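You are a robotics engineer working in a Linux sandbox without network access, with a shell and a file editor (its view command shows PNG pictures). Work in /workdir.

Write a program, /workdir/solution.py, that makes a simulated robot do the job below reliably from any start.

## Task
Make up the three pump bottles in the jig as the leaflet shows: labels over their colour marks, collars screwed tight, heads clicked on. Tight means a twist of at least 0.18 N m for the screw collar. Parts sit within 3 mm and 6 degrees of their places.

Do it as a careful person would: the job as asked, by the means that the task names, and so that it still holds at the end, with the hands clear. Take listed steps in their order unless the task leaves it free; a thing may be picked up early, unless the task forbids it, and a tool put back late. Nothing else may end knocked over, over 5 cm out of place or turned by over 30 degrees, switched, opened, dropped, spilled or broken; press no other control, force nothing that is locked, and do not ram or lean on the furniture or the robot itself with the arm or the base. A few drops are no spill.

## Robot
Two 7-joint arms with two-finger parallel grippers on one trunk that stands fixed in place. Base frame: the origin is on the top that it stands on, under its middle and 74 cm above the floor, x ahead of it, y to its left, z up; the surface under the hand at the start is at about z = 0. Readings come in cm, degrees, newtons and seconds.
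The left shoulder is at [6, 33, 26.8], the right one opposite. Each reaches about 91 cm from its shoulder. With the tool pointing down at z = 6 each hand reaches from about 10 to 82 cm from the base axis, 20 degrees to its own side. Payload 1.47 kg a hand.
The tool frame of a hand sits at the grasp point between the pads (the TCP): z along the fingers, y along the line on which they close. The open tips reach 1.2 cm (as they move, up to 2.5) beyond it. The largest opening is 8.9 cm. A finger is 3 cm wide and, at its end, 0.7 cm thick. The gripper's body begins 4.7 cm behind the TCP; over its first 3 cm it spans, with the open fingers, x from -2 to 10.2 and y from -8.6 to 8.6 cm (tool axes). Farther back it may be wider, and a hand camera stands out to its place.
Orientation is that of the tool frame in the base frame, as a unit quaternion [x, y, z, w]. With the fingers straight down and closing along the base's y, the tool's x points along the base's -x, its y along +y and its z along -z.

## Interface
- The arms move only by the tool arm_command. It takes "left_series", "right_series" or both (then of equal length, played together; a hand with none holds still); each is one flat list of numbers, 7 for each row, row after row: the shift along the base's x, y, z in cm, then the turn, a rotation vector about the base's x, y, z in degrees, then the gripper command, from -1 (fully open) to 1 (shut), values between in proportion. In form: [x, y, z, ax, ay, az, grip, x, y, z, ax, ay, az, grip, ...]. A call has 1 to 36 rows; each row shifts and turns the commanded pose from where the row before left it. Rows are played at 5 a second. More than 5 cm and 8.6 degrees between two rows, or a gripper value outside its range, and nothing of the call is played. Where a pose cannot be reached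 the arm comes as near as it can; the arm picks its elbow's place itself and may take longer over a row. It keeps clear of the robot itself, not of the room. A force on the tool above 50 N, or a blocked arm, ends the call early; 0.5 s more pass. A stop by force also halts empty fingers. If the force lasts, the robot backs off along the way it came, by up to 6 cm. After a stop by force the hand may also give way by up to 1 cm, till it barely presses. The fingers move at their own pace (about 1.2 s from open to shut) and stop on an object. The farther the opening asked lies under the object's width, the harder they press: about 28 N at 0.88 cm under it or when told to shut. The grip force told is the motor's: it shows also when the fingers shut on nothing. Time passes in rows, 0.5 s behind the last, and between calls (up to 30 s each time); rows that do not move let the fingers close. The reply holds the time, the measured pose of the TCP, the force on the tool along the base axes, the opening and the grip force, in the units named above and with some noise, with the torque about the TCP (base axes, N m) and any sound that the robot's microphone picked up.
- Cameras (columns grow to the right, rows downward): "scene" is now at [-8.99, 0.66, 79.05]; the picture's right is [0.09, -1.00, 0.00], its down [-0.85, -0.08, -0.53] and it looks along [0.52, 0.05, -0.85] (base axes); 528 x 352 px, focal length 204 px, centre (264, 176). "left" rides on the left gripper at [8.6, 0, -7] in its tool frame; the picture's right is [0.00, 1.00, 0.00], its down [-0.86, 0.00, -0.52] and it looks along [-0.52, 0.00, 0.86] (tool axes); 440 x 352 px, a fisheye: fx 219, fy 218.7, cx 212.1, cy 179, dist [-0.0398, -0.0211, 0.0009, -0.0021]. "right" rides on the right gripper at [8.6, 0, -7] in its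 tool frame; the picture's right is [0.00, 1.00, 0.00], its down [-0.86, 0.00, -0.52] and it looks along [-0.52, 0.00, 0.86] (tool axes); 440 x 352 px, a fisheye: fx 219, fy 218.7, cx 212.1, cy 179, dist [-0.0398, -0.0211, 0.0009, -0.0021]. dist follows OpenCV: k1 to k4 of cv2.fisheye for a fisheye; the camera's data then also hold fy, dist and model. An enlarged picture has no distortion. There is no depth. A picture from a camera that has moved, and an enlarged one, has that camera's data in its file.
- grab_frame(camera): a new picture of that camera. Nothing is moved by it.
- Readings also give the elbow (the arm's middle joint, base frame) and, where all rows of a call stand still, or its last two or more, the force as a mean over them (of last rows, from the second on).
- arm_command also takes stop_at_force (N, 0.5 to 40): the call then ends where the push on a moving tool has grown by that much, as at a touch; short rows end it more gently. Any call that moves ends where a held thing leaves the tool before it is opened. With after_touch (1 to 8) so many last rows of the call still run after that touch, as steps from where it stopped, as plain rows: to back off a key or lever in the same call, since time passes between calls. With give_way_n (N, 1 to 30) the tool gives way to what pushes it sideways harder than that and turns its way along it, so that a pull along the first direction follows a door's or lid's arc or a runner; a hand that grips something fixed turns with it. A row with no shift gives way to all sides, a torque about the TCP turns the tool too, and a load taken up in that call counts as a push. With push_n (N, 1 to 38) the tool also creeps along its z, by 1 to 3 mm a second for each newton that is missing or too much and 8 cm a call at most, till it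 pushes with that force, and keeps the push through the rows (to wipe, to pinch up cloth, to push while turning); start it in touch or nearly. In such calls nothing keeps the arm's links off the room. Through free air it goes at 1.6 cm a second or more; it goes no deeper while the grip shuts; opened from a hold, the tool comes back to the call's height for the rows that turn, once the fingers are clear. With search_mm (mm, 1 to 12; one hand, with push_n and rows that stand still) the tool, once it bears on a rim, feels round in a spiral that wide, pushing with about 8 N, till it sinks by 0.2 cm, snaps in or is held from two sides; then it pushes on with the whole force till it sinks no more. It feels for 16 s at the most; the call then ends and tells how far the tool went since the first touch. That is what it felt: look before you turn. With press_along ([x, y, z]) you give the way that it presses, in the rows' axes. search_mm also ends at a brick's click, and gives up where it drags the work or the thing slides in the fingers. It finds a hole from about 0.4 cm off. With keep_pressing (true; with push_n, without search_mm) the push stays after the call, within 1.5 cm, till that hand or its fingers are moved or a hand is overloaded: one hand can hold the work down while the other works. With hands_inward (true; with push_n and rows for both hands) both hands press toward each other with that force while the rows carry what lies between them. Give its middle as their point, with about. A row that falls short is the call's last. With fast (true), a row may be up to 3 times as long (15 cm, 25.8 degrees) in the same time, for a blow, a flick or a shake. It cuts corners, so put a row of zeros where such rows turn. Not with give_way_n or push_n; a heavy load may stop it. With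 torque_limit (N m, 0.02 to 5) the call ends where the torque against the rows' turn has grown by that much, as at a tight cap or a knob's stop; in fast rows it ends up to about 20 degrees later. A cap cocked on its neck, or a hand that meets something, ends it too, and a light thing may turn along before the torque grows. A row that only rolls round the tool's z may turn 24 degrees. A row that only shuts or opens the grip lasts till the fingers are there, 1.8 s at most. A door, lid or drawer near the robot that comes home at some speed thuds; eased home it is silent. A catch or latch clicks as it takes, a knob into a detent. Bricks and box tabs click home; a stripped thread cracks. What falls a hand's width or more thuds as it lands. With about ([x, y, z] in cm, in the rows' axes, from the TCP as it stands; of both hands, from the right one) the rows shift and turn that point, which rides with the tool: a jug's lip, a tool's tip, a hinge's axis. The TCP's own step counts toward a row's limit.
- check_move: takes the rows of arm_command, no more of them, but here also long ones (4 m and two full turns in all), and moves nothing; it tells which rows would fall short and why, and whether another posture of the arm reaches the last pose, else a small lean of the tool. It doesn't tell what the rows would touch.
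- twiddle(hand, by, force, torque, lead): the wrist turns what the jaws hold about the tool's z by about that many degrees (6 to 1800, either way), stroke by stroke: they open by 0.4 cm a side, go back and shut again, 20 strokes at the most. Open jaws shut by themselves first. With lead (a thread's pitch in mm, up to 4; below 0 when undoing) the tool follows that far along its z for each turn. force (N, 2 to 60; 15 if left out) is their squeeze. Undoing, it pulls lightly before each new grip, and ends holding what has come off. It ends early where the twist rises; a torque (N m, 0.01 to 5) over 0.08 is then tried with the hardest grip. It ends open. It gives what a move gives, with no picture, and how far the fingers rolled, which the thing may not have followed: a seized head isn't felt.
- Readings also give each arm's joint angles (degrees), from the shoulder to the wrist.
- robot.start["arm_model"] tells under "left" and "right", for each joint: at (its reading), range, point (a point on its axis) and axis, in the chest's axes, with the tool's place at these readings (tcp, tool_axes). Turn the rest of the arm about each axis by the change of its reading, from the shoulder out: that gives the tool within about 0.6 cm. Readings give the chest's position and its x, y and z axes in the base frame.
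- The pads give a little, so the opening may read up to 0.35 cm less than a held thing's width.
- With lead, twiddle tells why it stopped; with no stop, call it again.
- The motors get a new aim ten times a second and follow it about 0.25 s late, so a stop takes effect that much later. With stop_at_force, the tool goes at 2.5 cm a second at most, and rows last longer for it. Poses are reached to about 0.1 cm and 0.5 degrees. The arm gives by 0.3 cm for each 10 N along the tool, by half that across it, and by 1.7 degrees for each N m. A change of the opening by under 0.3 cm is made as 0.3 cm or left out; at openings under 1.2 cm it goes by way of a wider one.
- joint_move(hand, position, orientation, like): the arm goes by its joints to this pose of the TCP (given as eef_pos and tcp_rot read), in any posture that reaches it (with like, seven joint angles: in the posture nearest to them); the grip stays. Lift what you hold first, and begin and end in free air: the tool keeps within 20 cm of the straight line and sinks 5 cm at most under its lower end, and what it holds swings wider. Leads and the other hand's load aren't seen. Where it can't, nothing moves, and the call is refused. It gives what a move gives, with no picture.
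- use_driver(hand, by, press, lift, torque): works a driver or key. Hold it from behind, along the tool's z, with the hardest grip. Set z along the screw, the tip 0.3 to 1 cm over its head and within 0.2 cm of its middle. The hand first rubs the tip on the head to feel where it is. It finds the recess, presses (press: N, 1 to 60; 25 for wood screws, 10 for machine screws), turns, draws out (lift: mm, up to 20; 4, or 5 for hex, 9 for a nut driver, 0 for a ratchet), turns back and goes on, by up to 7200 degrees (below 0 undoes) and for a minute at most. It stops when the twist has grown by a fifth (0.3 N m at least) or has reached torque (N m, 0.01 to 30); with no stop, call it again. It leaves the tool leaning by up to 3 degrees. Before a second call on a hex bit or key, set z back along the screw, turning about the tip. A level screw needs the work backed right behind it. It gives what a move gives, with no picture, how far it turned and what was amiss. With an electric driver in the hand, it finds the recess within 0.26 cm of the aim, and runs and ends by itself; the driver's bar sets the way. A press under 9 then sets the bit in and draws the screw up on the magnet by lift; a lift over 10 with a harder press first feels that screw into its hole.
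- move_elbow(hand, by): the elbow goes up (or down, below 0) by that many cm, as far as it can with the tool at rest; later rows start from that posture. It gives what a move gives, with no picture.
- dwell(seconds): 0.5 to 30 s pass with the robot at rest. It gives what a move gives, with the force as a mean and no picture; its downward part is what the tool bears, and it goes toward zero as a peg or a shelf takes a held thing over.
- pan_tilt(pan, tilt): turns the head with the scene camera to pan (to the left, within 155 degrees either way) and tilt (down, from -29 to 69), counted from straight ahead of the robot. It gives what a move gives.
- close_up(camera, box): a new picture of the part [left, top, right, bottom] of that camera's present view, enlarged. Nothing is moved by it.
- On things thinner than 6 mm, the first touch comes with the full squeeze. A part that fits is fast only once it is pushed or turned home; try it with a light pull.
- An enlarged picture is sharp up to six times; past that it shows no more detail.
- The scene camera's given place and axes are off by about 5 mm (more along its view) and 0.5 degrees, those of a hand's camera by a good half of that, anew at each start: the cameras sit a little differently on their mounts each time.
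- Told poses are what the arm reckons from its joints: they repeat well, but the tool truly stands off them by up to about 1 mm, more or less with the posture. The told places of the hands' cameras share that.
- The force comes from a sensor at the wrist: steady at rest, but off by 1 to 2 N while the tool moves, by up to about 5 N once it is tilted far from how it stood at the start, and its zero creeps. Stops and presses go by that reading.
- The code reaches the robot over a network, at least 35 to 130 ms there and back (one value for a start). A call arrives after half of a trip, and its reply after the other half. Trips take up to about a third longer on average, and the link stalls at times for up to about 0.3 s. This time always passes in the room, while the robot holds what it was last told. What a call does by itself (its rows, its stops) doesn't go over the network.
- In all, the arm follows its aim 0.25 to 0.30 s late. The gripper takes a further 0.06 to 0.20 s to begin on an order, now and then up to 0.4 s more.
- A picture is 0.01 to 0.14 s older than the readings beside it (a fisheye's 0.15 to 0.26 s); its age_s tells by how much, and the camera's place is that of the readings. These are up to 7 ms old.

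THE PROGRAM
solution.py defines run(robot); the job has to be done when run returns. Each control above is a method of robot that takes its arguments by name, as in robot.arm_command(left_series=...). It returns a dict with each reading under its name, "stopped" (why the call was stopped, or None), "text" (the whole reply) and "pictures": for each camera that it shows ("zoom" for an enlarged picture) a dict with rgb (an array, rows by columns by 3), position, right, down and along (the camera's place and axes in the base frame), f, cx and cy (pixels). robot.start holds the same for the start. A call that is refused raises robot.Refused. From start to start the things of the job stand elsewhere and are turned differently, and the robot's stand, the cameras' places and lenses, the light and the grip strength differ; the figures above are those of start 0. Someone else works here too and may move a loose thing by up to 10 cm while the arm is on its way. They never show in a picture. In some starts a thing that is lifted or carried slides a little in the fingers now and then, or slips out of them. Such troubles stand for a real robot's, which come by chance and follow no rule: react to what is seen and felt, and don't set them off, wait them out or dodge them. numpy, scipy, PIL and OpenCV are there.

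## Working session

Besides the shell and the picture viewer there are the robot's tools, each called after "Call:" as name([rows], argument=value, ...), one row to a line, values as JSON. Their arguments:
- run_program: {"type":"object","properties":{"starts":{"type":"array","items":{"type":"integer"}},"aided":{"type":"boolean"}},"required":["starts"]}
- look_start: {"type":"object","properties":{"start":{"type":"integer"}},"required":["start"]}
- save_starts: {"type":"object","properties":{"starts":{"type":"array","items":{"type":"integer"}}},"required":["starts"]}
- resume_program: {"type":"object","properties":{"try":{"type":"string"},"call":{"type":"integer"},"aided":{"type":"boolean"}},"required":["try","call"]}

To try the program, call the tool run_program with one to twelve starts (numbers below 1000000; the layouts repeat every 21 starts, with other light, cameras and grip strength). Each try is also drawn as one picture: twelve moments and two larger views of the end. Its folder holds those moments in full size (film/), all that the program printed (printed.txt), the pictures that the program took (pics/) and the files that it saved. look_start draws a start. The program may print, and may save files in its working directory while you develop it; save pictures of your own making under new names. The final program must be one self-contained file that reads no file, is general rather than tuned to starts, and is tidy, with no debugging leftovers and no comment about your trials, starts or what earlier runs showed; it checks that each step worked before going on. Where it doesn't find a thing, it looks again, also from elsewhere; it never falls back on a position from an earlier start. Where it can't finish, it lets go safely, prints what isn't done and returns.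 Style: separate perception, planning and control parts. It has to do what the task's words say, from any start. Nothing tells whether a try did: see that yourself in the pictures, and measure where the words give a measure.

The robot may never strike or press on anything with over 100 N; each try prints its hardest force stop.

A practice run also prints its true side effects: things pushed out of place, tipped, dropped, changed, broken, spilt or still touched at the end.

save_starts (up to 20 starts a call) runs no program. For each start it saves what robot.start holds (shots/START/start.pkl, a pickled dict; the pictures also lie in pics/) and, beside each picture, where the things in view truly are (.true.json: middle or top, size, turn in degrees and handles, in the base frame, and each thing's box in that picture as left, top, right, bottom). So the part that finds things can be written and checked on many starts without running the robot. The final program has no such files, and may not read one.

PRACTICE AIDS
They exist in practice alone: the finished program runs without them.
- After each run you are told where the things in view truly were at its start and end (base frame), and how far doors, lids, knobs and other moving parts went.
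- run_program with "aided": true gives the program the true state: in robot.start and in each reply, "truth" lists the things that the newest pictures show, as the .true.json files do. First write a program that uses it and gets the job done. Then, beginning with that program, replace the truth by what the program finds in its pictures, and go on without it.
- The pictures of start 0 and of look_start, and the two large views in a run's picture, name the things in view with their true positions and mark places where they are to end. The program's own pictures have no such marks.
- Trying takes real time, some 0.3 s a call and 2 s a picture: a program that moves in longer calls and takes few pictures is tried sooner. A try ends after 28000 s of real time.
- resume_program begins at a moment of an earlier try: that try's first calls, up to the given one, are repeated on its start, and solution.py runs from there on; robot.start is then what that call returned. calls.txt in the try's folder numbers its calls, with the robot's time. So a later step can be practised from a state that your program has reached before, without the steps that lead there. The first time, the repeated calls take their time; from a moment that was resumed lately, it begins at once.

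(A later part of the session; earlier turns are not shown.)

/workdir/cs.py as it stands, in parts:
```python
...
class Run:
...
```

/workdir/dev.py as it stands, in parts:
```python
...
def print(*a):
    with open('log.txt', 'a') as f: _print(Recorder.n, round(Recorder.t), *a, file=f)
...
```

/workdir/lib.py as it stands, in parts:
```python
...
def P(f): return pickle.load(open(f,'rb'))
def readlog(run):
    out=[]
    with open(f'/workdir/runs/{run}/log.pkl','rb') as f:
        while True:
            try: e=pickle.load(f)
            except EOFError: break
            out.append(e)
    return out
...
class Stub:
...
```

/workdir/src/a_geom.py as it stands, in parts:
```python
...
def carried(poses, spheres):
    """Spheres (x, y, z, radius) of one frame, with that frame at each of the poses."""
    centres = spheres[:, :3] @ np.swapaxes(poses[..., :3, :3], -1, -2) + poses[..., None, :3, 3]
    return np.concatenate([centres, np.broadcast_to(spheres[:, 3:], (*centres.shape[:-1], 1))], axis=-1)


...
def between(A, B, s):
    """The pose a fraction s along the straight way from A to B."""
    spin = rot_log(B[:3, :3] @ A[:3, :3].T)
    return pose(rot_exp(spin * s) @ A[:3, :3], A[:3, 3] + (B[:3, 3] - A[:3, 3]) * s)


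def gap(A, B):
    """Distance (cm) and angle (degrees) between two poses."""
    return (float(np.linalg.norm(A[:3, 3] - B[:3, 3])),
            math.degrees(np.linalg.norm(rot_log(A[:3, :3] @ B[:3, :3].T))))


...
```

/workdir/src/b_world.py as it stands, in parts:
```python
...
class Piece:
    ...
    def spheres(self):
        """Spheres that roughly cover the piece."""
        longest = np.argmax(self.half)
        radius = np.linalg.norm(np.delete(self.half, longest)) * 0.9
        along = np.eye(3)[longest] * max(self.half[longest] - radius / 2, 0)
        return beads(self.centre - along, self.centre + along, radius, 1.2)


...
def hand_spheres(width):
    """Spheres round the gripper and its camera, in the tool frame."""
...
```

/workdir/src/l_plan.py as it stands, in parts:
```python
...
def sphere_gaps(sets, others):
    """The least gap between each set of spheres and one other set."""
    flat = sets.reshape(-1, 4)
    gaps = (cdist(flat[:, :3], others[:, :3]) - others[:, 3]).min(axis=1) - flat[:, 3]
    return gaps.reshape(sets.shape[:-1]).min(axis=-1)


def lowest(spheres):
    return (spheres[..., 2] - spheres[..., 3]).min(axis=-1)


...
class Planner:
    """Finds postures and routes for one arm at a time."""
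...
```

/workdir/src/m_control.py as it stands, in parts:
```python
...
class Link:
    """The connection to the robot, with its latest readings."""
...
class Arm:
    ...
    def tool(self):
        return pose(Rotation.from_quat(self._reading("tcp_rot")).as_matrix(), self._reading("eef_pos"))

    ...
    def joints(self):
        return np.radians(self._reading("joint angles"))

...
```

```bash
cd /workdir && cat > t24.py <<'EOF'
# refused joint moves
from cs import *
import os
for run in sorted(glob.glob('runs/01[4-7]_start*')):
    run=run[5:]
    if not os.path.exists(f'runs/{run}/log.pkl'): continue
    log=[e for e in readlog(run) if e[0]!='note']
    st=log[0][2]; rd=dict(st)
    link=Link(Stub(st)); arms={h:Arm(link,h) for h in('left','right')}
    nj=0
    for n,(name,kw,r) in enumerate(log):
        if name=='joint_move':
            nj+=1
            a=arms[kw['hand']]; q=np.radians(kw['like']); q0=a.joints
            if isinstance(r,str):
                o=arms['left' if a.name=='right' else 'right']
                Q=np.linspace(q0,q,21); tips=a.kin.tool(Q)[:,:3,3]
                bend=np.linalg.norm(tips-np.linspace(tips[0],tips[-1],21),axis=1).max()
                g=sphere_gaps(a.kin.spheres(Q,Planner.HAND_BULK),o.kin.spheres(o.joints[None],Planner.HAND_BULK)[0]).min()
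                print(run,n,a.name,r[:40],'\n   from',np.degrees(q0),'\n   to  ',np.degrees(q),'bend %.1f sink %.1f other %.1f'%(bend,min(tips[0,2],tips[-1,2])-tips[:,2].min(),g),tips[0],tips[-1])
            else:
                link.readings.update(r); d=np.degrees(np.abs(a.joints-q)).max()
                if d>5: print(run,n,'posture differs',np.degrees(a.joints-q))
        if isinstance(r,dict): link.readings.update(r)
EOF
python3 t24.py 2>&1 | cut -c1-200
```

```text
014_start1 6 posture differs [-6.24  0.2   6.67 -0.07 -0.44  0.01  0.69]
014_start1 86 posture differs [ 6.24 -0.32 -6.52  0.36  1.15 -0.42 -1.1 ]
014_start13 11 posture differs [-7.05  0.19  7.4   0.05 -0.79 -0.01  0.5 ]
014_start13 71 posture differs [-8.03 -0.12  7.86 -0.02  0.33 -0.01 -0.56]
014_start14 11 posture differs [-6.55  0.03  7.05  0.16 -0.97 -0.16  0.66]
014_start14 126 posture differs [-6.2  -0.08  5.9   0.15  0.87 -0.13 -0.86]
014_start5 9 posture differs [-6.45  0.58  8.62 -0.72 -2.09  0.38  0.87]
014_start5 112 posture differs [-5.28 -0.02  5.3  -0.04  0.13  0.13  0.01]
015_start0 20 posture differs [-6.26  0.14  6.04 -0.15  0.49  0.24 -0.39]
015_start10 9 posture differs [-8.27  0.35  8.52 -0.31 -0.43  0.26  0.26]
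015_start10 25 posture differs [ 6.62 -0.08 -6.38  0.03 -0.45  0.    0.43]
015_start10 72 posture differs [-14.17  -0.24  14.05   0.24   0.3   -0.25  -0.21]
015_start11 19 posture differs [-6.89  0.11  6.55 -0.03  0.61  0.01 -0.66]
015_start11 46 posture differs [ 6.16 -0.24 -6.35  0.24  0.49 -0.18 -0.3 ]
015_start11 88 posture differs [-5.27  0.13  5.26 -0.17  1.33  0.23 -1.19]
015_start11 113 posture differs [ 5.41 -0.11 -5.16  0.15 -0.51 -0.21  0.62]
015_start12 13 posture differs [-5.02  0.07  5.31 -0.03 -0.45  0.1   0.27]
015_start12 79 posture differs [-5.08  0.    5.15  0.04 -0.11 -0.08  0.34]
015_start12 80 posture differs [-5.06  0.    5.09  0.11 -0.73 -0.15  0.78]
015_start16 20 posture differs [-7.92  0.11  8.35 -0.24 -0.72  0.2   0.56]
015_start16 24 posture differs [ 8.53  0.03 -8.36 -0.05 -0.56 -0.03  0.38]
015_start16 82 posture differs [-5.15 -0.03  4.98  0.17 -1.06  0.05  0.82]
015_start16 110 posture differs [-5.18 -0.13  4.99  0.22  0.99 -0.26 -0.77]
015_start18 64 posture differs [-5.25 -0.09  5.31 -0.04 -0.11 -0.1  -0.05]
015_start19 19 posture differs [-6.51  0.24  6.03 -0.1   1.33  0.26 -1.11]
015_start19 121 posture differs [ 9.49  0.16 -9.73  0.06  1.17  0.06 -0.68]
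015_start2 72 posture differs [ 7.75 -0.11 -7.83  0.12  0.24 -0.16  0.03]
015_start2 87 posture differs [-6.49 -0.17  6.36  0.23 -0.25 -0.11  0.21]
015_start3 92 posture differs [-5.14 -0.06  5.28  0.02 -1.35 -0.06  0.97]
015_start4 24 posture differs [ 8.46  0.03 -8.43 -0.15 -0.04  0.16  0.2 ]
015_start4 124 posture differs [-6.65  0.02  6.64 -0.18  0.23  0.21 -0.29]
015_start6 8 posture differs [-5.49 -0.02  5.77  0.09 -0.22 -0.09  0.04]
015_start6 20 posture differs [-5.11  0.3   4.76 -0.23  0.66  0.19 -0.7 ]
015_start6 35 posture differs [-4.8   0.13  5.52  0.03 -1.1  -0.1   0.72]
015_start6 47 posture differs [ 6.65 -0.2  -6.83  0.23  0.35 -0.45 -0.39]
015_start6 66 posture differs [-21.01  -0.27  21.23  -0.37  -0.43   0.39   0.49]
015_start6 70 posture differs [-5.34 -0.3   5.44  0.04 -0.26  0.1   0.06]
015_start6 77 posture differs [-7.73  0.09  8.07 -0.22 -0.59  0.38  0.64]
015_start8 7 posture differs [-5.39  0.25  6.05 -0.08 -1.05 -0.01  0.51]
015_start8 104 posture differs [-10.11  -0.13  10.39   0.28  -0.55  -0.21   0.62]
016_start0 4 posture differs [-6.06  0.03  6.26 -0.09 -0.43  0.13  0.22]
016_start0 16 posture differs [-7.46  0.04  7.14 -0.05  0.69  0.04 -0.69]
016_start0 25 posture differs [ 6.11 -0.16 -6.4   0.2   0.56 -0.13 -0.32]
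016_start0 56 posture differs [ 6.   -0.17 -5.56  0.23 -0.88 -0.23  0.63]
016_start0 273 posture differs [-6.26  0.49  6.69 -0.28 -1.02  0.45  0.88]
016_start0 310 posture differs [-42.57  -1.88  -8.31  -5.45   0.53  -0.69   0.54]
016_start0 342 posture differs [ 5.59 -0.18 -5.65  0.16  0.05 -0.36 -0.1 ]
016_start0 508 posture differs [  47.14   27.27  -10.53  -31.73  148.5  -156.86 -150.79]
016_start0 529 posture differs [ 11.57   0.01 -11.44  -0.04  -0.3   -0.08   0.42]
016_start0 530 posture differs [ 11.06  -0.08 -10.94   0.07  -0.1   -0.     0.24]
016_start0 536 posture differs [ 5.07 -0.09 -4.87 -0.01 -0.38  0.1   0.3 ]
016_start0 572 posture differs [-40.7    0.43  11.49 -12.96  84.9   15.63 284.94]
016_start0 580 posture differs [  45.88   27.36  -10.35  -31.84  149.81 -156.93 -151.79]
016_start0 658 posture differs [-5.05  0.02  5.4   0.06 -0.82 -0.49  0.83]
016_start0 659 posture differs [-7.37 -0.26  7.45  0.06 -1.46 -0.1   1.23]
016_start17 50 posture differs [-6.69  0.05  6.73 -0.1  -0.01  0.04  0.22]
016_start17 53 posture differs [-5.61  0.34  5.98 -0.4  -0.6   0.27  0.58]
016_start17 92 posture differs [ 6.81 -0.18 -6.48  0.04 -0.67  0.04  0.6 ]
016_start17 93 posture differs [ 7.4  -0.45 -7.09  0.34 -1.21 -0.29  0.95]
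016_start17 256 posture differs [-5.16  0.08  4.93 -0.05  0.42  0.02 -0.59]
016_start17 316 posture differs [ 7.36  0.14 -7.25 -0.2  -0.52  0.19  0.27]
016_start17 1930 posture differs [ -59.71   27.24   13.33  -31.64 -139.41 -158.83  142.33]
017_start20 52 posture differs [ 5.91  0.12 -5.51 -0.11 -0.68  0.02  0.69]
017_start20 113 posture differs [-6.66  0.03  6.51 -0.04  0.66 -0.14 -0.45]
017_start20 143 posture differs [ 5.87 -0.04 -5.67  0.04 -0.5  -0.1   0.58]
017_start20 259 posture differs [-6.33  0.15  6.18 -0.16  0.17  0.07 -0.18]
017_start20 413 posture differs [-11.01  -0.01  11.65   0.04  -0.82  -0.04   0.8 ]
017_start20 414 posture differs [-11.2    0.07  11.67   0.12  -0.98  -0.1    0.97]
017_start20 495 posture differs [  45.78   27.24  -10.36  -31.61  149.81 -156.74 -151.79]
017_start20 511 posture differs [ 54.89  -2.95 -24.46 -20.56  41.93 -28.89 -67.59]
017_start20 530 posture differs [ 13.43   0.13 -13.42   0.05  -0.34  -0.06   0.3 ]
017_start20 533 posture differs [-9.71 -0.03  9.44  0.21  0.29 -0.25 -0.52]
017_start20 538 posture differs [ 8.64 -0.22 -8.55 -0.18 -0.58  0.2   0.45]
017_start20 659 posture differs [-5.41  0.11  5.65 -0.14 -0.91  0.23  0.48]
017_start20 713 posture differs [-9.49 -0.13  9.39  0.14  0.61 -0.17 -0.68]
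017_start20 779 posture differs [ -57.4    25.54   12.49  -30.42 -142.7  -160.72  145.29]
017_start22 142 posture differs [-7.45  0.23  7.5  -0.18  0.07  0.09 -0.23]
017_start22 209 posture differs [-4.44  0.33  5.   -0.23 -0.91  0.12  0.9 ]
017_start22 311 posture differs [  41.25   27.27   -9.28  -31.83  153.5  -157.07 -155.13]
017_start22 394 posture differs [ 11.61  -0.25 -11.65   0.19  -0.32   0.01   0.35]
017_start22 445 posture differs [ 11.26   0.09 -10.99  -0.32  -0.61   0.47   0.78]
017_start23 188 posture differs [ 5.21 -0.02 -5.38 -0.05  0.18  0.01 -0.4 ]
017_start23 301 posture differs [ 6.48  0.17 -6.6  -0.08  0.73 -0.06 -0.61]
017_start23 533 posture differs [  40.65   27.35   -9.37  -32.01  154.09 -156.97 -155.92]
017_start23 838 right it found no way there; nothing moved 
   from [ 80.7  54.2 -13.8  75.  -63.7 105.2 129.2] 
   to   [ 79.    40.44 -17.08  90.42 -46.51 121.43 -42.84] bend 0.8 sink 0.0 other 6.4 [45.33  8.99 20.03] [38.79 -6.06 24.7 ]
017_start23 841 right it found no way there; nothing moved 
   from [ 80.7  54.2 -13.8  75.  -63.7 105.2 129.2] 
   to   [ 79.    40.44 -17.08  90.42 -46.51 121.43 -42.84] bend 0.8 sink 0.0 other 6.4 [45.33  8.99 20.03] [38.79 -6.06 24.7 ]
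017_start24 16 posture differs [-8.33 -0.28  7.83  0.25  0.95 -0.14 -0.7 ]
017_start24 37 posture differs [-17.26   0.29  17.24  -0.29   0.12   0.14   0.21]
017_start24 76 posture differs [ 5.75 -0.2  -5.69  0.01 -0.22 -0.24  0.21]
017_start24 126 posture differs [-5.25  0.05  4.98 -0.19  0.63  0.05 -0.58]
017_start24 242 posture differs [-5.63 -0.09  5.48  0.12  0.27 -0.21 -0.48]
017_start24 346 posture differs [-6.42  0.22  6.93 -0.16 -0.68  0.09  0.72]
017_start24 347 posture differs [-6.78  0.15  7.17 -0.02 -0.82  0.03  0.57]
017_start24 884 posture differs [-6.22  0.03  5.98 -0.07  0.52  0.05 -0.36]
017_start24 917 posture differs [ 5.6   0.3  -5.44 -0.28 -1.07  0.16  1.02]
017_start24 982 posture differs [-5.39 -0.22  5.22  0.19  0.7  -0.2  -0.47]
017_start24 994 posture differs [-5.04  0.11  4.99  0.09  0.66 -0.12 -0.48]
017_start24 1014 posture differs [-5.25 -0.04  4.23  0.1   1.54 -0.12 -1.52]
017_start24 1081 posture differs [-5.58 -0.03  5.42  0.03  0.82 -0.09 -0.57]
017_start24 1093 posture differs [-5.6   0.04  5.35  0.05  0.84  0.   -0.58]
017_start24 1117 posture differs [-5.2  -0.15  4.18  0.12  1.47 -0.13 -1.53]
017_start24 1139 posture differs [-5.14 -0.02  5.1   0.03  0.6  -0.08 -0.24]
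017_start24 1151 posture differs [-5.64  0.02  5.54  0.05  0.93 -0.07 -0.51]
017_start25 34 posture differs [ 5.69  0.35 -5.21  0.01 -0.95  0.12  0.84]
017_start25 51 posture differs [-6.25 -0.09  6.2   0.03  0.09 -0.04 -0.06]
017_start25 54 posture differs [-5.62 -0.    6.05  0.15 -0.74 -0.13  0.56]
017_start25 282 posture differs [-9.62  0.12 10.06  0.04 -1.34 -0.06  0.68]
017_start25 442 posture differs [-18.63  -0.2   18.63   0.27   0.11  -0.36  -0.11]
017_start25 443 posture differs [-18.53   0.11  18.83   0.13  -0.59  -0.33   0.49]
017_start25 459 posture differs [-11.88   0.46  12.31  -0.23  -1.29   0.26   1.11]
017_start25 620 left it found no way there; nothing moved 
   from [ -47.5   33.9   28.8  113.7   50.7  100.8 -142.8] 
   to   [  1.09 -12.57  13.66 160.82 116.97  77.42  29.15] bend 5.5 sink 0.0 other 20.5 [46.27 25.66 20.12] [38.55  4.08 24.7 ]
017_start25 623 left it found no way there; nothing moved 
   from [ -47.5   33.9   28.8  113.7   50.7  100.8 -142.8] 
   to   [  1.09 -12.57  13.66 160.82 116.97  77.42  29.15] bend 5.5 sink 0.0 other 20.5 [46.27 25.66 20.12] [38.55  4.08 24.7 ]
017_start26 315 posture differs [-8.39  0.17  8.66 -0.22 -0.49  0.25  0.11]
017_start26 364 posture differs [ 5.96 -0.17 -6.36  0.26  0.87 -0.14 -0.72]
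017_start26 371 posture differs [-7.24  0.09  7.37 -0.08 -0.77  0.18  0.42]
017_start26 613 posture differs [ 5.97  0.13 -5.92 -0.14 -0.24  0.17 -0.03]
017_start26 812 posture differs [-5.92  3.85  1.46  0.46  4.91 -2.39 -5.47]
017_start29 91 posture differs [-5.52 -0.11  5.1   0.    1.11  0.06 -0.87]
017_start29 639 posture differs [ 6.12  0.17 -6.03 -0.1  -0.33  0.08  0.51]
017_start29 640 posture differs [-8.12 -0.07  7.93 -0.02  0.52 -0.07 -0.1 ]
017_start29 671 right it found no way there; nothing moved 
   from [ 81.2  52.3 -13.4  78.2 -65.2 103.7 130.4] 
   to   [ 79.23  40.57 -17.07  90.25 -46.39 121.54 -42.83] bend 1.0 sink 0.0 other 8.1 [45.15  9.11 20.18] [38.67 -5.9  24.7 ]
017_start29 674 right it found no way there; nothing moved 
   from [ 81.2  52.3 -13.4  78.2 -65.2 103.7 130.4] 
   to   [ 79.23  40.57 -17.07  90.25 -46.39 121.54 -42.83] bend 1.0 sink 0.0 other 8.1 [45.15  9.11 20.18] [38.67 -5.9  24.7 ]
017_start33 3 posture differs [-4.88 -0.15  5.17  0.25 -0.24 -0.38  0.33]
017_start33 16 posture differs [-9.68 -0.26 10.11  0.3  -0.87 -0.33  0.54]
017_start33 50 posture differs [-7.11 -0.08  7.12  0.1   0.   -0.13  0.09]
017_start33 79 posture differs [ 14.94   0.04 -14.87  -0.04  -0.31  -0.26   0.11]
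017_start33 96 posture differs [-6.33 -0.04  6.28  0.01 -0.    0.03 -0.11]
017_start33 97 posture differs [-6.67  0.21  6.76 -0.09 -0.27  0.19  0.26]
017_start33 302 posture differs [ 9.5  -0.09 -9.41  0.12 -0.5   0.03  0.36]
017_start33 414 posture differs [-7.1   0.19  7.53 -0.26 -1.6   0.66  1.2 ]
017_start33 485 posture differs [-16.99   0.21  17.16  -0.21  -0.29   0.2    0.2 ]
017_start33 486 posture differs [-17.1    0.16  17.36  -0.05  -0.88   0.09   0.59]
017_start33 534 posture differs [ -77.59   27.55   16.66  -30.2  -125.79 -162.67  130.44]
017_start33 535 posture differs [-5.05 -0.27  4.97  0.38  0.06 -0.33 -0.19]
017_start33 630 posture differs [ -50.54   27.18   11.23  -31.84 -146.4  -157.98  148.89]
017_start33 697 posture differs [ 0.4  -0.32  0.23  1.24  6.39  0.14 -5.79]
017_start33 766 posture differs [-6.9  -0.01  7.13  0.08 -0.78  0.13  0.56]
017_start34 15 posture differs [-7.78  0.12  8.25 -0.25 -0.93  0.23  0.81]
017_start34 49 posture differs [-6.92 -0.28  6.82  0.36  0.21 -0.28 -0.11]
017_start34 52 posture differs [-5.94 -0.03  6.33  0.22 -0.63 -0.1   0.23]
017_start34 69 posture differs [ 4.81  0.11 -5.13 -0.08  1.16  0.34 -1.02]
017_start34 130 posture differs [-10.01   0.05   9.99  -0.03  -0.15   0.01   0.11]
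017_start34 204 posture differs [ 6.   -0.1  -5.92  0.03 -0.54 -0.11  0.3 ]
017_start34 237 posture differs [ 6.78  0.   -6.43  0.01 -0.32 -0.02  0.55]
017_start34 434 posture differs [ 5.18 -0.1  -4.84  0.03 -0.43 -0.18  0.49]
017_start34 437 posture differs [-7.4   0.17  7.09 -0.06  0.78  0.11 -0.7 ]
017_start34 595 posture differs [ 8.16 -0.13 -8.1   0.18  0.77 -0.37 -0.41]
017_start39 3 posture differs [ 7.04  0.17 -7.34 -0.04  0.6   0.   -0.34]
017_start39 52 posture differs [ 5.41  0.   -5.09  0.03 -0.48  0.11  0.51]
017_start39 90 posture differs [-6.76 -0.21  6.62  0.09  0.87 -0.18 -0.52]
017_start39 117 posture differs [-5.11 -0.34  4.87  0.08  0.81 -0.45 -0.85]
017_start39 285 posture differs [-10.53   0.08  10.88  -0.04  -0.68   0.11   0.47]
017_start39 286 posture differs [-10.51   0.24  11.02  -0.14  -0.89   0.15   0.7 ]
017_start39 392 posture differs [  45.79   27.17  -10.24  -31.74  149.6  -156.84 -151.77]
017_start39 394 posture differs [-7.04  0.32  7.48 -0.04 -1.3   0.37  1.15]
017_start39 451 posture differs [ 28.09   1.05  -5.85   0.81 -21.9   -4.37  19.67]
017_start40 15 posture differs [-7.65 -0.02  8.29 -0.19 -1.16 -0.07  0.88]
017_start40 49 posture differs [-8.34  0.09  8.31 -0.28 -0.11  0.28 -0.04]
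017_start40 114 posture differs [-9.43  0.14  9.55 -0.13 -0.44  0.13  0.25]
017_start40 163 posture differs [ -76.09   27.85   16.47  -30.5  -126.89 -162.26  131.24]
017_start40 177 posture differs [ 6.64  0.21 -6.74 -0.29  0.37  0.26 -0.24]
017_start40 241 posture differs [  80.55   -0.36   -5.47   -3.83  219.05   21.19 -242.82]
017_start40 242 posture differs [ 108.29    3.59  -15.74  -15.77  100.11  -56.92 -149.53]
017_start40 316 posture differs [ 6.69 -0.46 -6.64  0.45 -0.49 -0.48  0.56]
017_start40 319 posture differs [-5.84  0.13  5.58  0.03  0.6  -0.1  -0.54]
017_start9 50 posture differs [-5.88 -0.07  6.02  0.05 -0.1  -0.09  0.13]
017_start9 293 posture differs [ 7.83  0.17 -7.62 -0.12 -0.43  0.2   0.13]
017_start9 523 posture differs [-5.07  0.42  4.94  0.18  1.76 -0.52 -1.67]
017_start9 590 posture differs [ -64.94   27.2    14.21  -30.72 -134.62 -159.38  138.26]
017_start9 652 posture differs [ 5.09  0.1  -4.87 -0.02 -0.2  -0.18  0.3 ]
017_start9 748 posture differs [ 8.95 -0.04 -8.83  0.05 -0.18 -0.03  0.35]
017_start9 761 posture differs [-9.58  0.12  9.92 -0.24 -0.63  0.37  0.36]
017_start9 798 posture differs [-5.48  0.18  5.4  -0.13  1.29  0.15 -1.13]
017_start9 812 posture differs [-6.    0.37  5.78 -0.3   1.59  0.34 -1.66]
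```

```bash
cd /workdir && cat > t24.py <<'EOF'
# refused / deviating joint moves
from cs import *
import os
np.set_printoptions(precision=0,suppress=True,linewidth=200)
rows=[]
for run in sorted(glob.glob('runs/%s_start*'%sys.argv[1])):
    run=run[5:]
    if not os.path.exists(f'runs/{run}/log.pkl'): continue
    log=[e for e in readlog(run) if e[0]!='note']
    st=log[0][2]; rd=dict(st)
    link=Link(Stub(st)); arms={h:Arm(link,h) for h in('left','right')}
    for n,(name,kw,r) in enumerate(log):
        if name=='joint_move':
            a=arms[kw['hand']]; q=np.radians(kw['like']); q0=a.joints; o=arms['left' if a.name=='right' else 'right']
            Q=np.linspace(q0,q,21); TT=a.kin.tool(Q); tips=TT[:,:3,3]
            bend=np.linalg.norm(tips-np.linspace(tips[0],tips[-1],21),axis=1).max()
            g=sphere_gaps(a.kin.spheres(Q,Planner.HAND_BULK),o.kin.spheres(o.joints[None],Planner.HAND_BULK)[0]).min()
            t0=link.readings['time']
            if not isinstance(r,str): link.readings.update(r)
            d=a.joints-q; bad=isinstance(r,str) or np.degrees(np.abs(d[[1,3,4,5,6]])).max()>8
            rows.append((run,n,a.name,q0,q,o.joints,bad,link.readings['time']-t0))
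            if bad: print(run,n,a.name,'REF' if isinstance(r,str) else '',np.degrees(q0),np.degrees(q),'got',np.degrees(a.joints),'bend %.1f sink %.1f other %.1f'%(bend,min(tips[0,2],tips[-1,2])-tips[:,2].min(),g),tips[0],tips[-1],'%.1fs'%rows[-1][-1])
        if isinstance(r,dict): link.readings.update(r)
pickle.dump(rows,open('jm.pkl','wb')); print(len(rows))
EOF
python3 t24.py '01[4-7]' 2>&1 | sed 's/\.\([] ]\)/\1/g; s/  */ /g' | cut -c1-230
```

```text
016_start0 508 right [ 40 -34 7 164 3 49 -116] [ 22 -61 1 122 3 74 -2] got [ 69 -34 -10 90 151 -83 -153] bend 7.3 sink 0.0 other 28.1 [ 25 -14 13] [ 30 -22 57] 5.3s
016_start0 572 right [ 69 -34 -10 90 151 -83 -153] [ 63 -32 -3 113 92 -31 -130] got [ 22 -31 8 100 176 -16 154] bend 5.7 sink 0.0 other 41.2 [ 30 -22 57] [ 43 -10 69] 6.9s
016_start0 580 right [ 28 -14 2 148 1 48 10] [ 23 -61 0 122 2 74 -1] got [ 69 -34 -10 90 151 -83 -153] bend 7.2 sink 0.0 other 37.3 [ 36 -15 13] [ 30 -22 57] 5.5s
016_start17 1930 right [ 40 -33 -1 152 -8 65 -57] [ -8 -61 -3 122 -9 75 8] got [ -68 -34 11 90 -149 -84 151] bend 8.0 sink 0.0 other 31.7 [ 30 -17 19] [ 30 -42 57] 8.1s
017_start20 495 right [ 23 -1 -10 135 -2 44 -145] [ 23 -61 0 122 2 74 -1] got [ 69 -34 -10 91 151 -83 -153] bend 7.5 sink 0.0 other 40.0 [ 48 -23 13] [ 30 -22 57] 5.7s
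017_start20 511 right [ 69 -34 -10 91 151 -83 -153] [ 53 -28 -5 103 66 0 -11] got [108 -31 -29 83 108 -29 -79] bend 11.7 sink 0.0 other 42.6 [ 30 -22 57] [42 -5 81] 2.3s
017_start20 779 right [ -8 -19 22 146 0 67 68] [ 0 -61 0 122 0 74 0] got [ -57 -36 12 92 -143 -87 145] bend 6.7 sink 0.0 other 37.3 [ 34 -28 15] [ 32 -33 57] 6.3s
017_start22 311 right [ -2 -42 -30 165 -11 68 139] [ 28 -61 -1 122 -3 74 2] got [ 70 -34 -10 90 151 -83 -153] bend 10.0 sink 0.0 other 38.4 [ 23 -40 12] [ 30 -22 57] 17.4s
017_start23 533 right [ 46 -17 2 146 -4 68 -107] [ 28 -61 -1 122 -3 74 2] got [ 69 -34 -10 90 152 -83 -154] bend 7.0 sink 0.0 other 27.1 [ 27 -13 15] [ 30 -22 57] 5.6s
017_start23 838 right REF [ 81 54 -14 75 -64 105 129] [ 79 40 -17 90 -47 121 -43] got [ 81 54 -14 75 -64 105 129] bend 0.8 sink 0.0 other 6.4 [45 9 20] [39 -6 25] 0.0s
017_start23 841 right REF [ 81 54 -14 75 -64 105 129] [ 79 40 -17 90 -47 121 -43] got [ 81 54 -14 75 -64 105 129] bend 0.8 sink 0.0 other 6.4 [45 9 20] [39 -6 25] 0.0s
017_start25 620 left REF [ -48 34 29 114 51 101 -143] [ 1 -13 14 161 117 77 29] got [ -48 34 29 114 51 101 -143] bend 5.5 sink 0.0 other 20.5 [46 26 20] [39 4 25] 0.0s
017_start25 623 left REF [ -48 34 29 114 51 101 -143] [ 1 -13 14 161 117 77 29] got [ -48 34 29 114 51 101 -143] bend 5.5 sink 0.0 other 20.5 [46 26 20] [39 4 25] 0.0s
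017_start29 671 right REF [ 81 52 -13 78 -65 104 130] [ 79 41 -17 90 -46 122 -43] got [ 81 52 -13 78 -65 104 130] bend 1.0 sink 0.0 other 8.1 [45 9 20] [39 -6 25] 0.0s
017_start29 674 right REF [ 81 52 -13 78 -65 104 130] [ 79 41 -17 90 -46 122 -43] got [ 81 52 -13 78 -65 104 130] bend 1.0 sink 0.0 other 8.1 [45 9 20] [39 -6 25] 0.0s
017_start33 534 right [ 54 -38 -25 160 -16 74 100] [ 53 -62 -6 121 -22 78 19] got [ -25 -35 11 91 -148 -84 150] bend 7.0 sink 0.0 other 40.5 [ 24 -24 14] [ 30 -22 57] 5.3s
017_start33 630 right [ 15 -24 8 152 -8 66 -130] [-17 -61 -1 122 -3 74 2] got [ -67 -34 10 90 -149 -84 151] bend 7.8 sink 0.0 other 33.7 [ 32 -26 15] [ 30 -42 57] 7.5s
017_start39 392 right [ 40 -22 5 156 0 45 -116] [ 23 -61 0 122 2 74 -1] got [ 69 -34 -10 90 151 -83 -153] bend 7.5 sink 0.0 other 27.7 [ 29 -11 13] [ 30 -22 57] 5.6s
017_start39 451 right [-15 -42 42 132 26 85 75] [ -3 -62 6 121 22 78 -19] got [ 25 -61 -0 122 -0 74 0] bend 3.4 sink 0.0 other 34.4 [ 30 -11 29] [ 30 -22 57] 2.2s
017_start40 163 left [ 72 -25 8 145 -21 79 -110] [ 8 -62 -6 121 -22 78 19] got [ -68 -34 11 91 -149 -84 151] bend 11.2 sink 0.0 other 20.8 [19 9 21] [30 42 57] 7.6s
017_start40 241 left [ -68 -34 11 91 -149 -84 151] [-65 -44 6 113 -95 -51 138] got [ 15 -44 0 109 124 -30 -104] bend 3.8 sink 0.0 other 35.6 [30 42 57] [40 40 71] 7.8s
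017_start40 242 left [ 15 -44 0 109 124 -30 -104] [-63 -54 1 135 -41 -18 126] got [ 46 -50 -15 120 59 -75 -23] bend 16.0 sink 0.0 other 32.4 [40 40 71] [30 56 75] 2.4s
017_start9 590 right [ 12 -25 -14 151 -5 70 100] [ -2 -61 -4 122 -14 76 13] got [ -67 -34 10 91 -149 -84 151] bend 7.1 sink 0.0 other 37.1 [ 31 -34 15] [ 30 -42 57] 6.2s
2771
```

```bash
cd /workdir && cat > t25.py <<'EOF'
from cs import *
np.set_printoptions(precision=0,suppress=True,linewidth=200)
rows=P('jm.pkl'); R=Run('017_start25'); arms={a.name:a for a in R.arms}
out=[]
for run,n,h,q0,q,qo,bad,dt in rows:
    k=arms[h].kin; Q=np.linspace(q0,q,21); TT=k.tool(Q)
    dev=max(gap(TT[i],between(TT[0],TT[-1],i/20))[1] for i in range(21))
    d=gap(TT[0],TT[-1]); hand=lowest(carried(TT,hand_spheres(4))); 
    out.append((bad,run,n,h,np.degrees(q0),np.degrees(q),d,dev,min(hand[0],hand[-1])-hand.min(),dt))
print('J2<-55 goals')
for o in out:
    if o[5][1]<-55: print(int(o[0]),o[1],o[2],o[3],o[4],o[5],'d %.0f a %.0f dev %.0f sink %.1f dt %.1f'%(*o[6],*o[7:]))
print('long rolls')
for o in out:
    if o[6][1]>165 and o[0] or o[8]>3: print(int(o[0]),o[1],o[2],o[3],o[4],o[5],'d %.0f a %.0f dev %.0f sink %.1f dt %.1f'%(*o[6],*o[7:]))
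EOF
python3 t25.py 2>&1 | sed 's/\.\([] ]\)/\1/g; s/  */ /g' | cut -c1-230 | head -90
```

```text
J2<-55 goals
0 014_start13 36 left [ 62 -38 -32 126 -20 85 -144] [ 8 -57 -16 144 -17 81 19] d 19 a 160 dev 180 sink 0.0 dt 4.6
0 014_start14 2 right [ 81 -30 -50 126 -23 76 -139] [ 28 -57 -16 144 -17 81 19] d 18 a 180 dev 3 sink 0.0 dt 4.2
0 014_start14 36 left [ 58 -37 -30 127 -19 84 -145] [ 8 -57 -16 144 -17 81 19] d 19 a 160 dev 180 sink 0.0 dt 4.8
0 014_start14 72 right [-62 -39 4 150 3 74 109] [-33 -58 -3 154 -14 90 100] d 8 a 38 dev 1 sink 0.0 dt 1.5
0 014_start5 8 left [-16 -54 -2 145 -3 78 3] [ -8 -56 25 157 7 67 18] d 16 a 13 dev 1 sink 0.0 dt 2.4
0 015_start0 58 right [ -4 -44 10 134 5 90 -76] [ 4 -67 -3 153 4 76 -140] d 3 a 65 dev 2 sink 0.0 dt 3.1
0 015_start10 59 right [ -4 -44 10 134 4 90 -76] [ 4 -67 -3 153 4 76 -140] d 3 a 65 dev 2 sink 0.0 dt 2.5
0 015_start11 1 left [ 64 -41 -38 129 -23 86 -144] [ 8 -57 -16 144 -17 81 19] d 17 a 160 dev 179 sink 0.0 dt 4.6
0 015_start11 57 right [ -4 -45 10 135 5 90 -76] [ 4 -68 -3 153 4 77 -140] d 3 a 65 dev 2 sink 0.0 dt 2.5
0 015_start12 4 right [ 31 -46 -13 115 -14 99 17] [ 28 -57 -16 144 -17 81 19] d 14 a 0 dev 1 sink 0.0 dt 1.4
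0 015_start12 35 left [ 58 -38 -30 127 -19 85 -146] [ 8 -57 -16 144 -17 81 19] d 18 a 160 dev 180 sink 0.0 dt 4.5
0 015_start16 3 right [ 61 -51 -29 140 -10 95 -59] [ 28 -57 -16 144 -17 81 19] d 12 a 104 dev 3 sink 0.0 dt 2.3
0 015_start18 1 left [ 81 -41 -50 132 -31 79 -135] [ 8 -57 -16 144 -17 81 19] d 22 a 160 dev 179 sink 0.0 dt 4.5
0 015_start18 57 right [ -4 -43 10 134 4 90 -76] [ 4 -67 -3 153 4 76 -140] d 3 a 65 dev 2 sink 0.0 dt 2.6
0 015_start19 1 left [ 80 -45 -49 133 -33 82 -134] [ 8 -57 -16 144 -17 81 19] d 20 a 160 dev 179 sink 0.0 dt 4.3
0 015_start19 32 left [ 58 -40 -28 129 -19 86 -143] [ 8 -57 -16 144 -17 81 19] d 19 a 160 dev 180 sink 0.0 dt 4.4
0 015_start2 2 right [ 74 -43 -45 132 -29 83 -138] [ 8 -57 -16 144 -17 81 19] d 19 a 160 dev 179 sink 0.0 dt 4.0
0 015_start3 1 left [ 61 -26 -24 125 -10 79 -138] [ 14 -55 -11 139 -7 87 -32] d 21 a 141 dev 1 sink 0.0 dt 3.5
0 015_start3 12 right [ 32 -54 -4 145 -4 78 5] [ 32 -63 -3 136 -5 76 5] d 12 a 20 dev 0 sink 0.0 dt 1.9
0 015_start3 29 left [ 31 -33 -7 129 -13 87 25] [ 28 -58 -11 140 -11 99 -60] d 12 a 79 dev 2 sink 0.0 dt 3.0
0 015_start3 35 left [ 52 -53 -25 135 -22 93 -145] [ 8 -57 -16 144 -17 81 19] d 13 a 160 dev 180 sink 0.0 dt 4.6
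0 015_start3 56 right [ -7 -30 6 125 3 87 -3] [-10 -57 6 140 3 97 -86] d 12 a 80 dev 1 sink 0.0 dt 2.9
0 015_start4 3 right [ 39 -51 -11 141 -34 92 -16] [ 28 -57 -16 144 -17 81 19] d 2 a 55 dev 1 sink 0.4 dt 1.4
0 015_start4 34 left [ 58 -38 -30 127 -19 85 -145] [ 8 -57 -16 144 -17 81 19] d 19 a 160 dev 180 sink 0.0 dt 4.5
0 016_start0 66 right [ -3 -44 10 134 5 90 -76] [ 6 -67 -3 153 4 76 -138] d 3 a 65 dev 2 sink 0.0 dt 2.3
0 016_start0 77 right [-15 -46 22 154 26 61 116] [ -3 -57 16 144 17 81 -19] d 12 a 150 dev 1 sink 0.0 dt 3.4
0 016_start0 371 right [ -3 -44 10 134 5 90 -76] [ 6 -67 -3 153 4 76 -138] d 3 a 64 dev 2 sink 0.0 dt 2.3
0 016_start0 381 left [-21 -12 -9 111 -3 84 -29] [-38 -57 -10 139 -10 99 -45] d 25 a 0 dev 0 sink 0.0 dt 2.6
0 016_start0 384 left [-37 -57 -10 139 -10 99 -44] [ -1 -72 16 142 19 110 70] d 28 a 60 dev 2 sink 0.0 dt 3.2
0 016_start0 388 right [ 16 -54 5 145 5 78 -6] [ 27 -56 18 138 18 96 100] d 17 a 86 dev 3 sink 0.0 dt 2.9
0 016_start0 391 right [ 28 -56 18 138 18 96 100] [ -5 -66 -12 142 -13 105 -53] d 30 a 100 dev 3 sink 0.0 dt 4.0
0 016_start0 493 left [ 32 -3 7 121 3 66 38] [ -4 -61 30 153 40 65 146] d 13 a 141 dev 3 sink 0.0 dt 3.0
1 016_start0 508 right [ 40 -34 7 164 3 49 -116] [ 22 -61 1 122 3 74 -2] d 44 a 139 dev 11 sink 0.0 dt 5.3
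1 016_start0 580 right [ 28 -14 2 148 1 48 10] [ 23 -61 0 122 2 74 -1] d 45 a 47 dev 2 sink 0.0 dt 5.5
0 016_start0 641 left [ 17 -16 14 135 5 60 32] [ 2 -59 29 157 38 59 149] d 9 a 136 dev 5 sink 0.0 dt 3.2
0 016_start0 800 left [-16 -54 -3 145 -3 78 3] [-12 -64 33 149 44 72 142] d 29 a 123 dev 9 sink 0.0 dt 3.6
0 016_start0 828 left [ 33 -8 8 120 1 68 -141] [ 89 -65 -33 149 -43 71 -145] d 12 a 45 dev 8 sink 0.0 dt 2.0
0 016_start0 836 left [ 78 -17 -13 123 -27 82 -69] [ 8 -57 -16 144 -17 81 19] d 37 a 161 dev 3 sink 0.0 dt 2.9
0 016_start17 3 right [ 34 -43 -18 138 -24 62 -57] [ 28 -57 -16 144 -17 81 19] d 12 a 83 dev 2 sink 0.0 dt 2.2
1 016_start17 1930 right [ 40 -33 -1 152 -8 65 -57] [ -8 -61 -3 122 -9 75 8] d 45 a 127 dev 4 sink 0.0 dt 8.1
0 016_start17 1964 right [ -52 -47 14 99 -100 -38 104] [-37 -61 17 109 -51 9 55] d 16 a 31 dev 10 sink 0.0 dt 1.7
0 016_start17 1965 right [-36 -60 17 108 -52 10 56] [-29 -57 16 126 -17 54 27] d 36 a 64 dev 6 sink 0.0 dt 1.7
0 017_start20 62 right [ -4 -44 10 134 5 90 -76] [ 5 -67 -3 153 4 76 -139] d 3 a 65 dev 2 sink 0.0 dt 2.3
0 017_start20 244 left [ 34 -47 -4 154 -14 86 -123] [ 18 -61 -4 122 -14 76 13] d 35 a 166 dev 17 sink 0.0 dt 4.8
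1 017_start20 495 right [ 23 -1 -10 135 -2 44 -145] [ 23 -61 0 122 2 74 -1] d 47 a 139 dev 14 sink 0.0 dt 5.7
1 017_start20 779 right [ -8 -19 22 146 0 67 68] [ 0 -61 0 122 0 74 0] d 42 a 77 dev 7 sink 0.0 dt 6.3
0 017_start20 965 left [ 83 -2 -15 108 -24 83 -68] [ 8 -57 -16 144 -17 81 19] d 46 a 161 dev 4 sink 0.0 dt 2.9
0 017_start22 299 right [ 49 -29 6 136 -22 76 -79] [ 55 -75 -40 158 -24 64 -147] d 12 a 58 dev 6 sink 0.0 dt 2.7
1 017_start22 311 right [ -2 -42 -30 165 -11 68 139] [ 28 -61 -1 122 -3 74 2] d 48 a 172 dev 179 sink 0.0 dt 17.4
0 017_start22 668 right [-66 -47 1 144 -5 62 26] [-46 -74 10 147 -1 80 -3] d 18 a 51 dev 1 sink 0.0 dt 2.2
0 017_start22 737 right [ 33 -31 19 134 -15 76 -87] [-13 -66 22 153 37 74 134] d 8 a 80 dev 179 sink 0.8 dt 5.6
0 017_start23 2 right [ 73 -44 -43 131 -29 85 -138] [ 8 -57 -16 144 -17 81 19] d 18 a 160 dev 179 sink 0.0 dt 4.5
0 017_start23 341 right [ 49 -29 6 136 -22 76 -80] [ 55 -74 -40 158 -23 63 -148] d 11 a 58 dev 6 sink 0.0 dt 2.5
0 017_start23 470 right [-22 -24 0 156 -0 65 -2] [-39 -59 16 175 17 63 101] d 4 a 121 dev 3 sink 0.0 dt 3.2
1 017_start23 533 right [ 46 -17 2 146 -4 68 -107] [ 28 -61 -1 122 -3 74 2] d 42 a 142 dev 15 sink 0.0 dt 5.6
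0 017_start23 754 right [ 65 -15 -1 120 -24 81 -71] [ 93 -63 -33 147 -44 71 -142] d 8 a 80 dev 3 sink 0.0 dt 2.4
0 017_start23 780 right [ 53 -21 6 133 -23 73 -74] [ 80 -69 -34 158 -43 66 -150] d 8 a 80 dev 4 sink 0.0 dt 2.5
0 017_start24 85 left [-50 -3 -15 136 19 88 20] [-46 -56 4 141 5 93 136] d 19 a 95 dev 12 sink 0.0 dt 3.2
0 017_start24 172 left [ 10 -43 1 152 12 84 125] [ 7 -65 -9 135 -19 80 20] d 29 a 106 dev 13 sink 0.0 dt 4.2
0 017_start25 2 right [-58 -28 41 127 19 76 154] [-31 -57 23 139 20 88 11] d 16 a 153 dev 1 sink 0.0 dt 4.3
0 017_start25 3 right [-31 -58 23 140 20 88 11] [-28 -57 16 144 17 81 -19] d 4 a 27 dev 0 sink 0.0 dt 1.4
0 017_start25 223 right [ 69 -47 -25 160 -32 44 -153] [ 8 -57 -16 144 -17 81 19] d 34 a 123 dev 179 sink 0.0 dt 5.0
0 017_start25 339 left [ 46 -24 -15 121 -19 82 -24] [ 8 -57 -16 144 -17 81 19] d 23 a 79 dev 1 sink 0.0 dt 1.7
0 017_start26 707 right [ 40 -46 14 143 -14 83 -88] [ 51 -90 -35 157 -23 82 -147] d 11 a 58 dev 6 sink 0.0 dt 2.3
0 017_start26 812 right [ 41 -46 14 143 -14 83 -87] [ 51 -92 -36 157 -24 82 -147] d 12 a 58 dev 6 sink 0.0 dt 2.7
0 017_start26 827 right [ 38 -37 -14 136 -4 81 87] [ 44 -58 0 137 -10 90 -137] d 12 a 120 dev 179 sink 0.0 dt 5.4
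0 017_start26 839 right [ 57 -44 3 149 -22 80 -76] [ 72 -98 -27 164 -39 90 -158] d 8 a 80 dev 5 sink 0.0 dt 2.8
0 017_start26 842 right [ 72 -98 -27 164 -39 90 -158] [ 82 -93 -49 170 -56 86 -130] d 11 a 19 dev 1 sink 0.0 dt 1.9
0 017_start26 843 right [ 80 -90 -48 170 -54 83 -132] [ 75 -87 -49 165 -54 98 -76] d 9 a 66 dev 2 sink 0.0 dt 1.8
0 017_start29 147 left [ 37 -16 -16 118 -4 73 79] [ 8 -57 -16 144 -17 81 19] d 28 a 37 dev 2 sink 0.0 dt 2.0
0 017_start29 286 right [-15 -54 -3 145 -3 78 3] [-41 -63 -2 136 -3 76 3] d 16 a 32 dev 1 sink 0.0 dt 1.9
0 017_start29 311 right [ 49 -29 6 136 -21 75 -80] [ 55 -74 -40 158 -24 63 -148] d 11 a 58 dev 6 sink 0.0 dt 2.7
0 017_start29 319 right [ 4 -30 -28 158 -14 68 9] [ 11 -73 -37 175 -38 77 -92] d 4 a 121 dev 5 sink 0.0 dt 3.2
0 017_start29 322 right [ 10 -72 -36 175 -37 76 -93] [ 28 -70 -50 161 -37 89 -125] d 2 a 41 dev 0 sink 0.0 dt 4.7
0 017_start29 529 left [ 22 -22 5 152 -3 67 -109] [ 61 -78 -43 171 -44 80 -165] d 5 a 86 dev 5 sink 0.0 dt 2.7
0 017_start29 533 left [ 63 -80 -45 171 -46 83 -163] [ 59 -61 -18 140 -18 98 -133] d 19 a 40 dev 4 sink 0.0 dt 1.6
0 017_start29 620 right [ 59 -54 -4 170 -11 80 -116] [ 17 -64 -6 136 -12 77 13] d 35 a 179 dev 180 sink 0.0 dt 6.5
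0 017_start29 656 left [ 25 4 6 106 0 73 11] [ 14 -64 -5 136 -10 77 10] d 35 a 40 dev 1 sink 0.0 dt 6.6
0 017_start33 2 right [ 62 -38 -25 126 -15 90 -138] [ 28 -57 -16 144 -17 81 19] d 13 a 180 dev 4 sink 0.0 dt 4.5
0 017_start33 116 left [-44 -48 0 160 29 80 124] [-38 -61 4 122 14 76 -13] d 36 a 169 dev 18 sink 0.0 dt 5.2
0 017_start33 237 right [ 69 -48 -25 160 -32 44 -153] [ 8 -57 -16 144 -17 81 19] d 34 a 123 dev 179 sink 0.0 dt 5.0
1 017_start33 534 right [ 54 -38 -25 160 -16 74 100] [ 53 -62 -6 121 -22 78 19] d 43 a 98 dev 11 sink 0.0 dt 5.3
0 017_start33 613 right [ -10 -35 4 160 3 54 -122] [ -17 -60 -6 149 1 80 -137] d 18 a 13 dev 0 sink 0.0 dt 1.5
0 017_start33 614 right [ -15 -60 -8 149 -1 80 -135] [ -22 -59 -15 145 6 87 -122] d 4 a 28 dev 0 sink 0.0 dt 1.1
1 017_start33 630 right [ 15 -24 8 152 -8 66 -130] [-17 -61 -1 122 -3 74 2] d 44 a 177 dev 178 sink 0.0 dt 7.5
0 017_start33 706 right [-33 -17 23 120 19 75 102] [-111 -72 76 126 67 90 102] d 18 a 46 dev 10 sink 0.0 dt 2.4
0 017_start33 760 right [ 50 -12 13 118 -21 80 -72] [ 87 -56 -31 148 -39 64 -145] d 8 a 80 dev 4 sink 0.0 dt 2.8
0 017_start33 765 right [ 86 -55 -30 148 -38 64 -146] [ 8 -57 -16 144 -17 81 19] d 32 a 123 dev 180 sink 0.0 dt 5.2
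0 017_start34 2 right [ 82 -26 -49 120 -20 78 -140] [ 28 -57 -16 144 -17 81 19] d 19 a 180 dev 3 sink 0.0 dt 4.6
```

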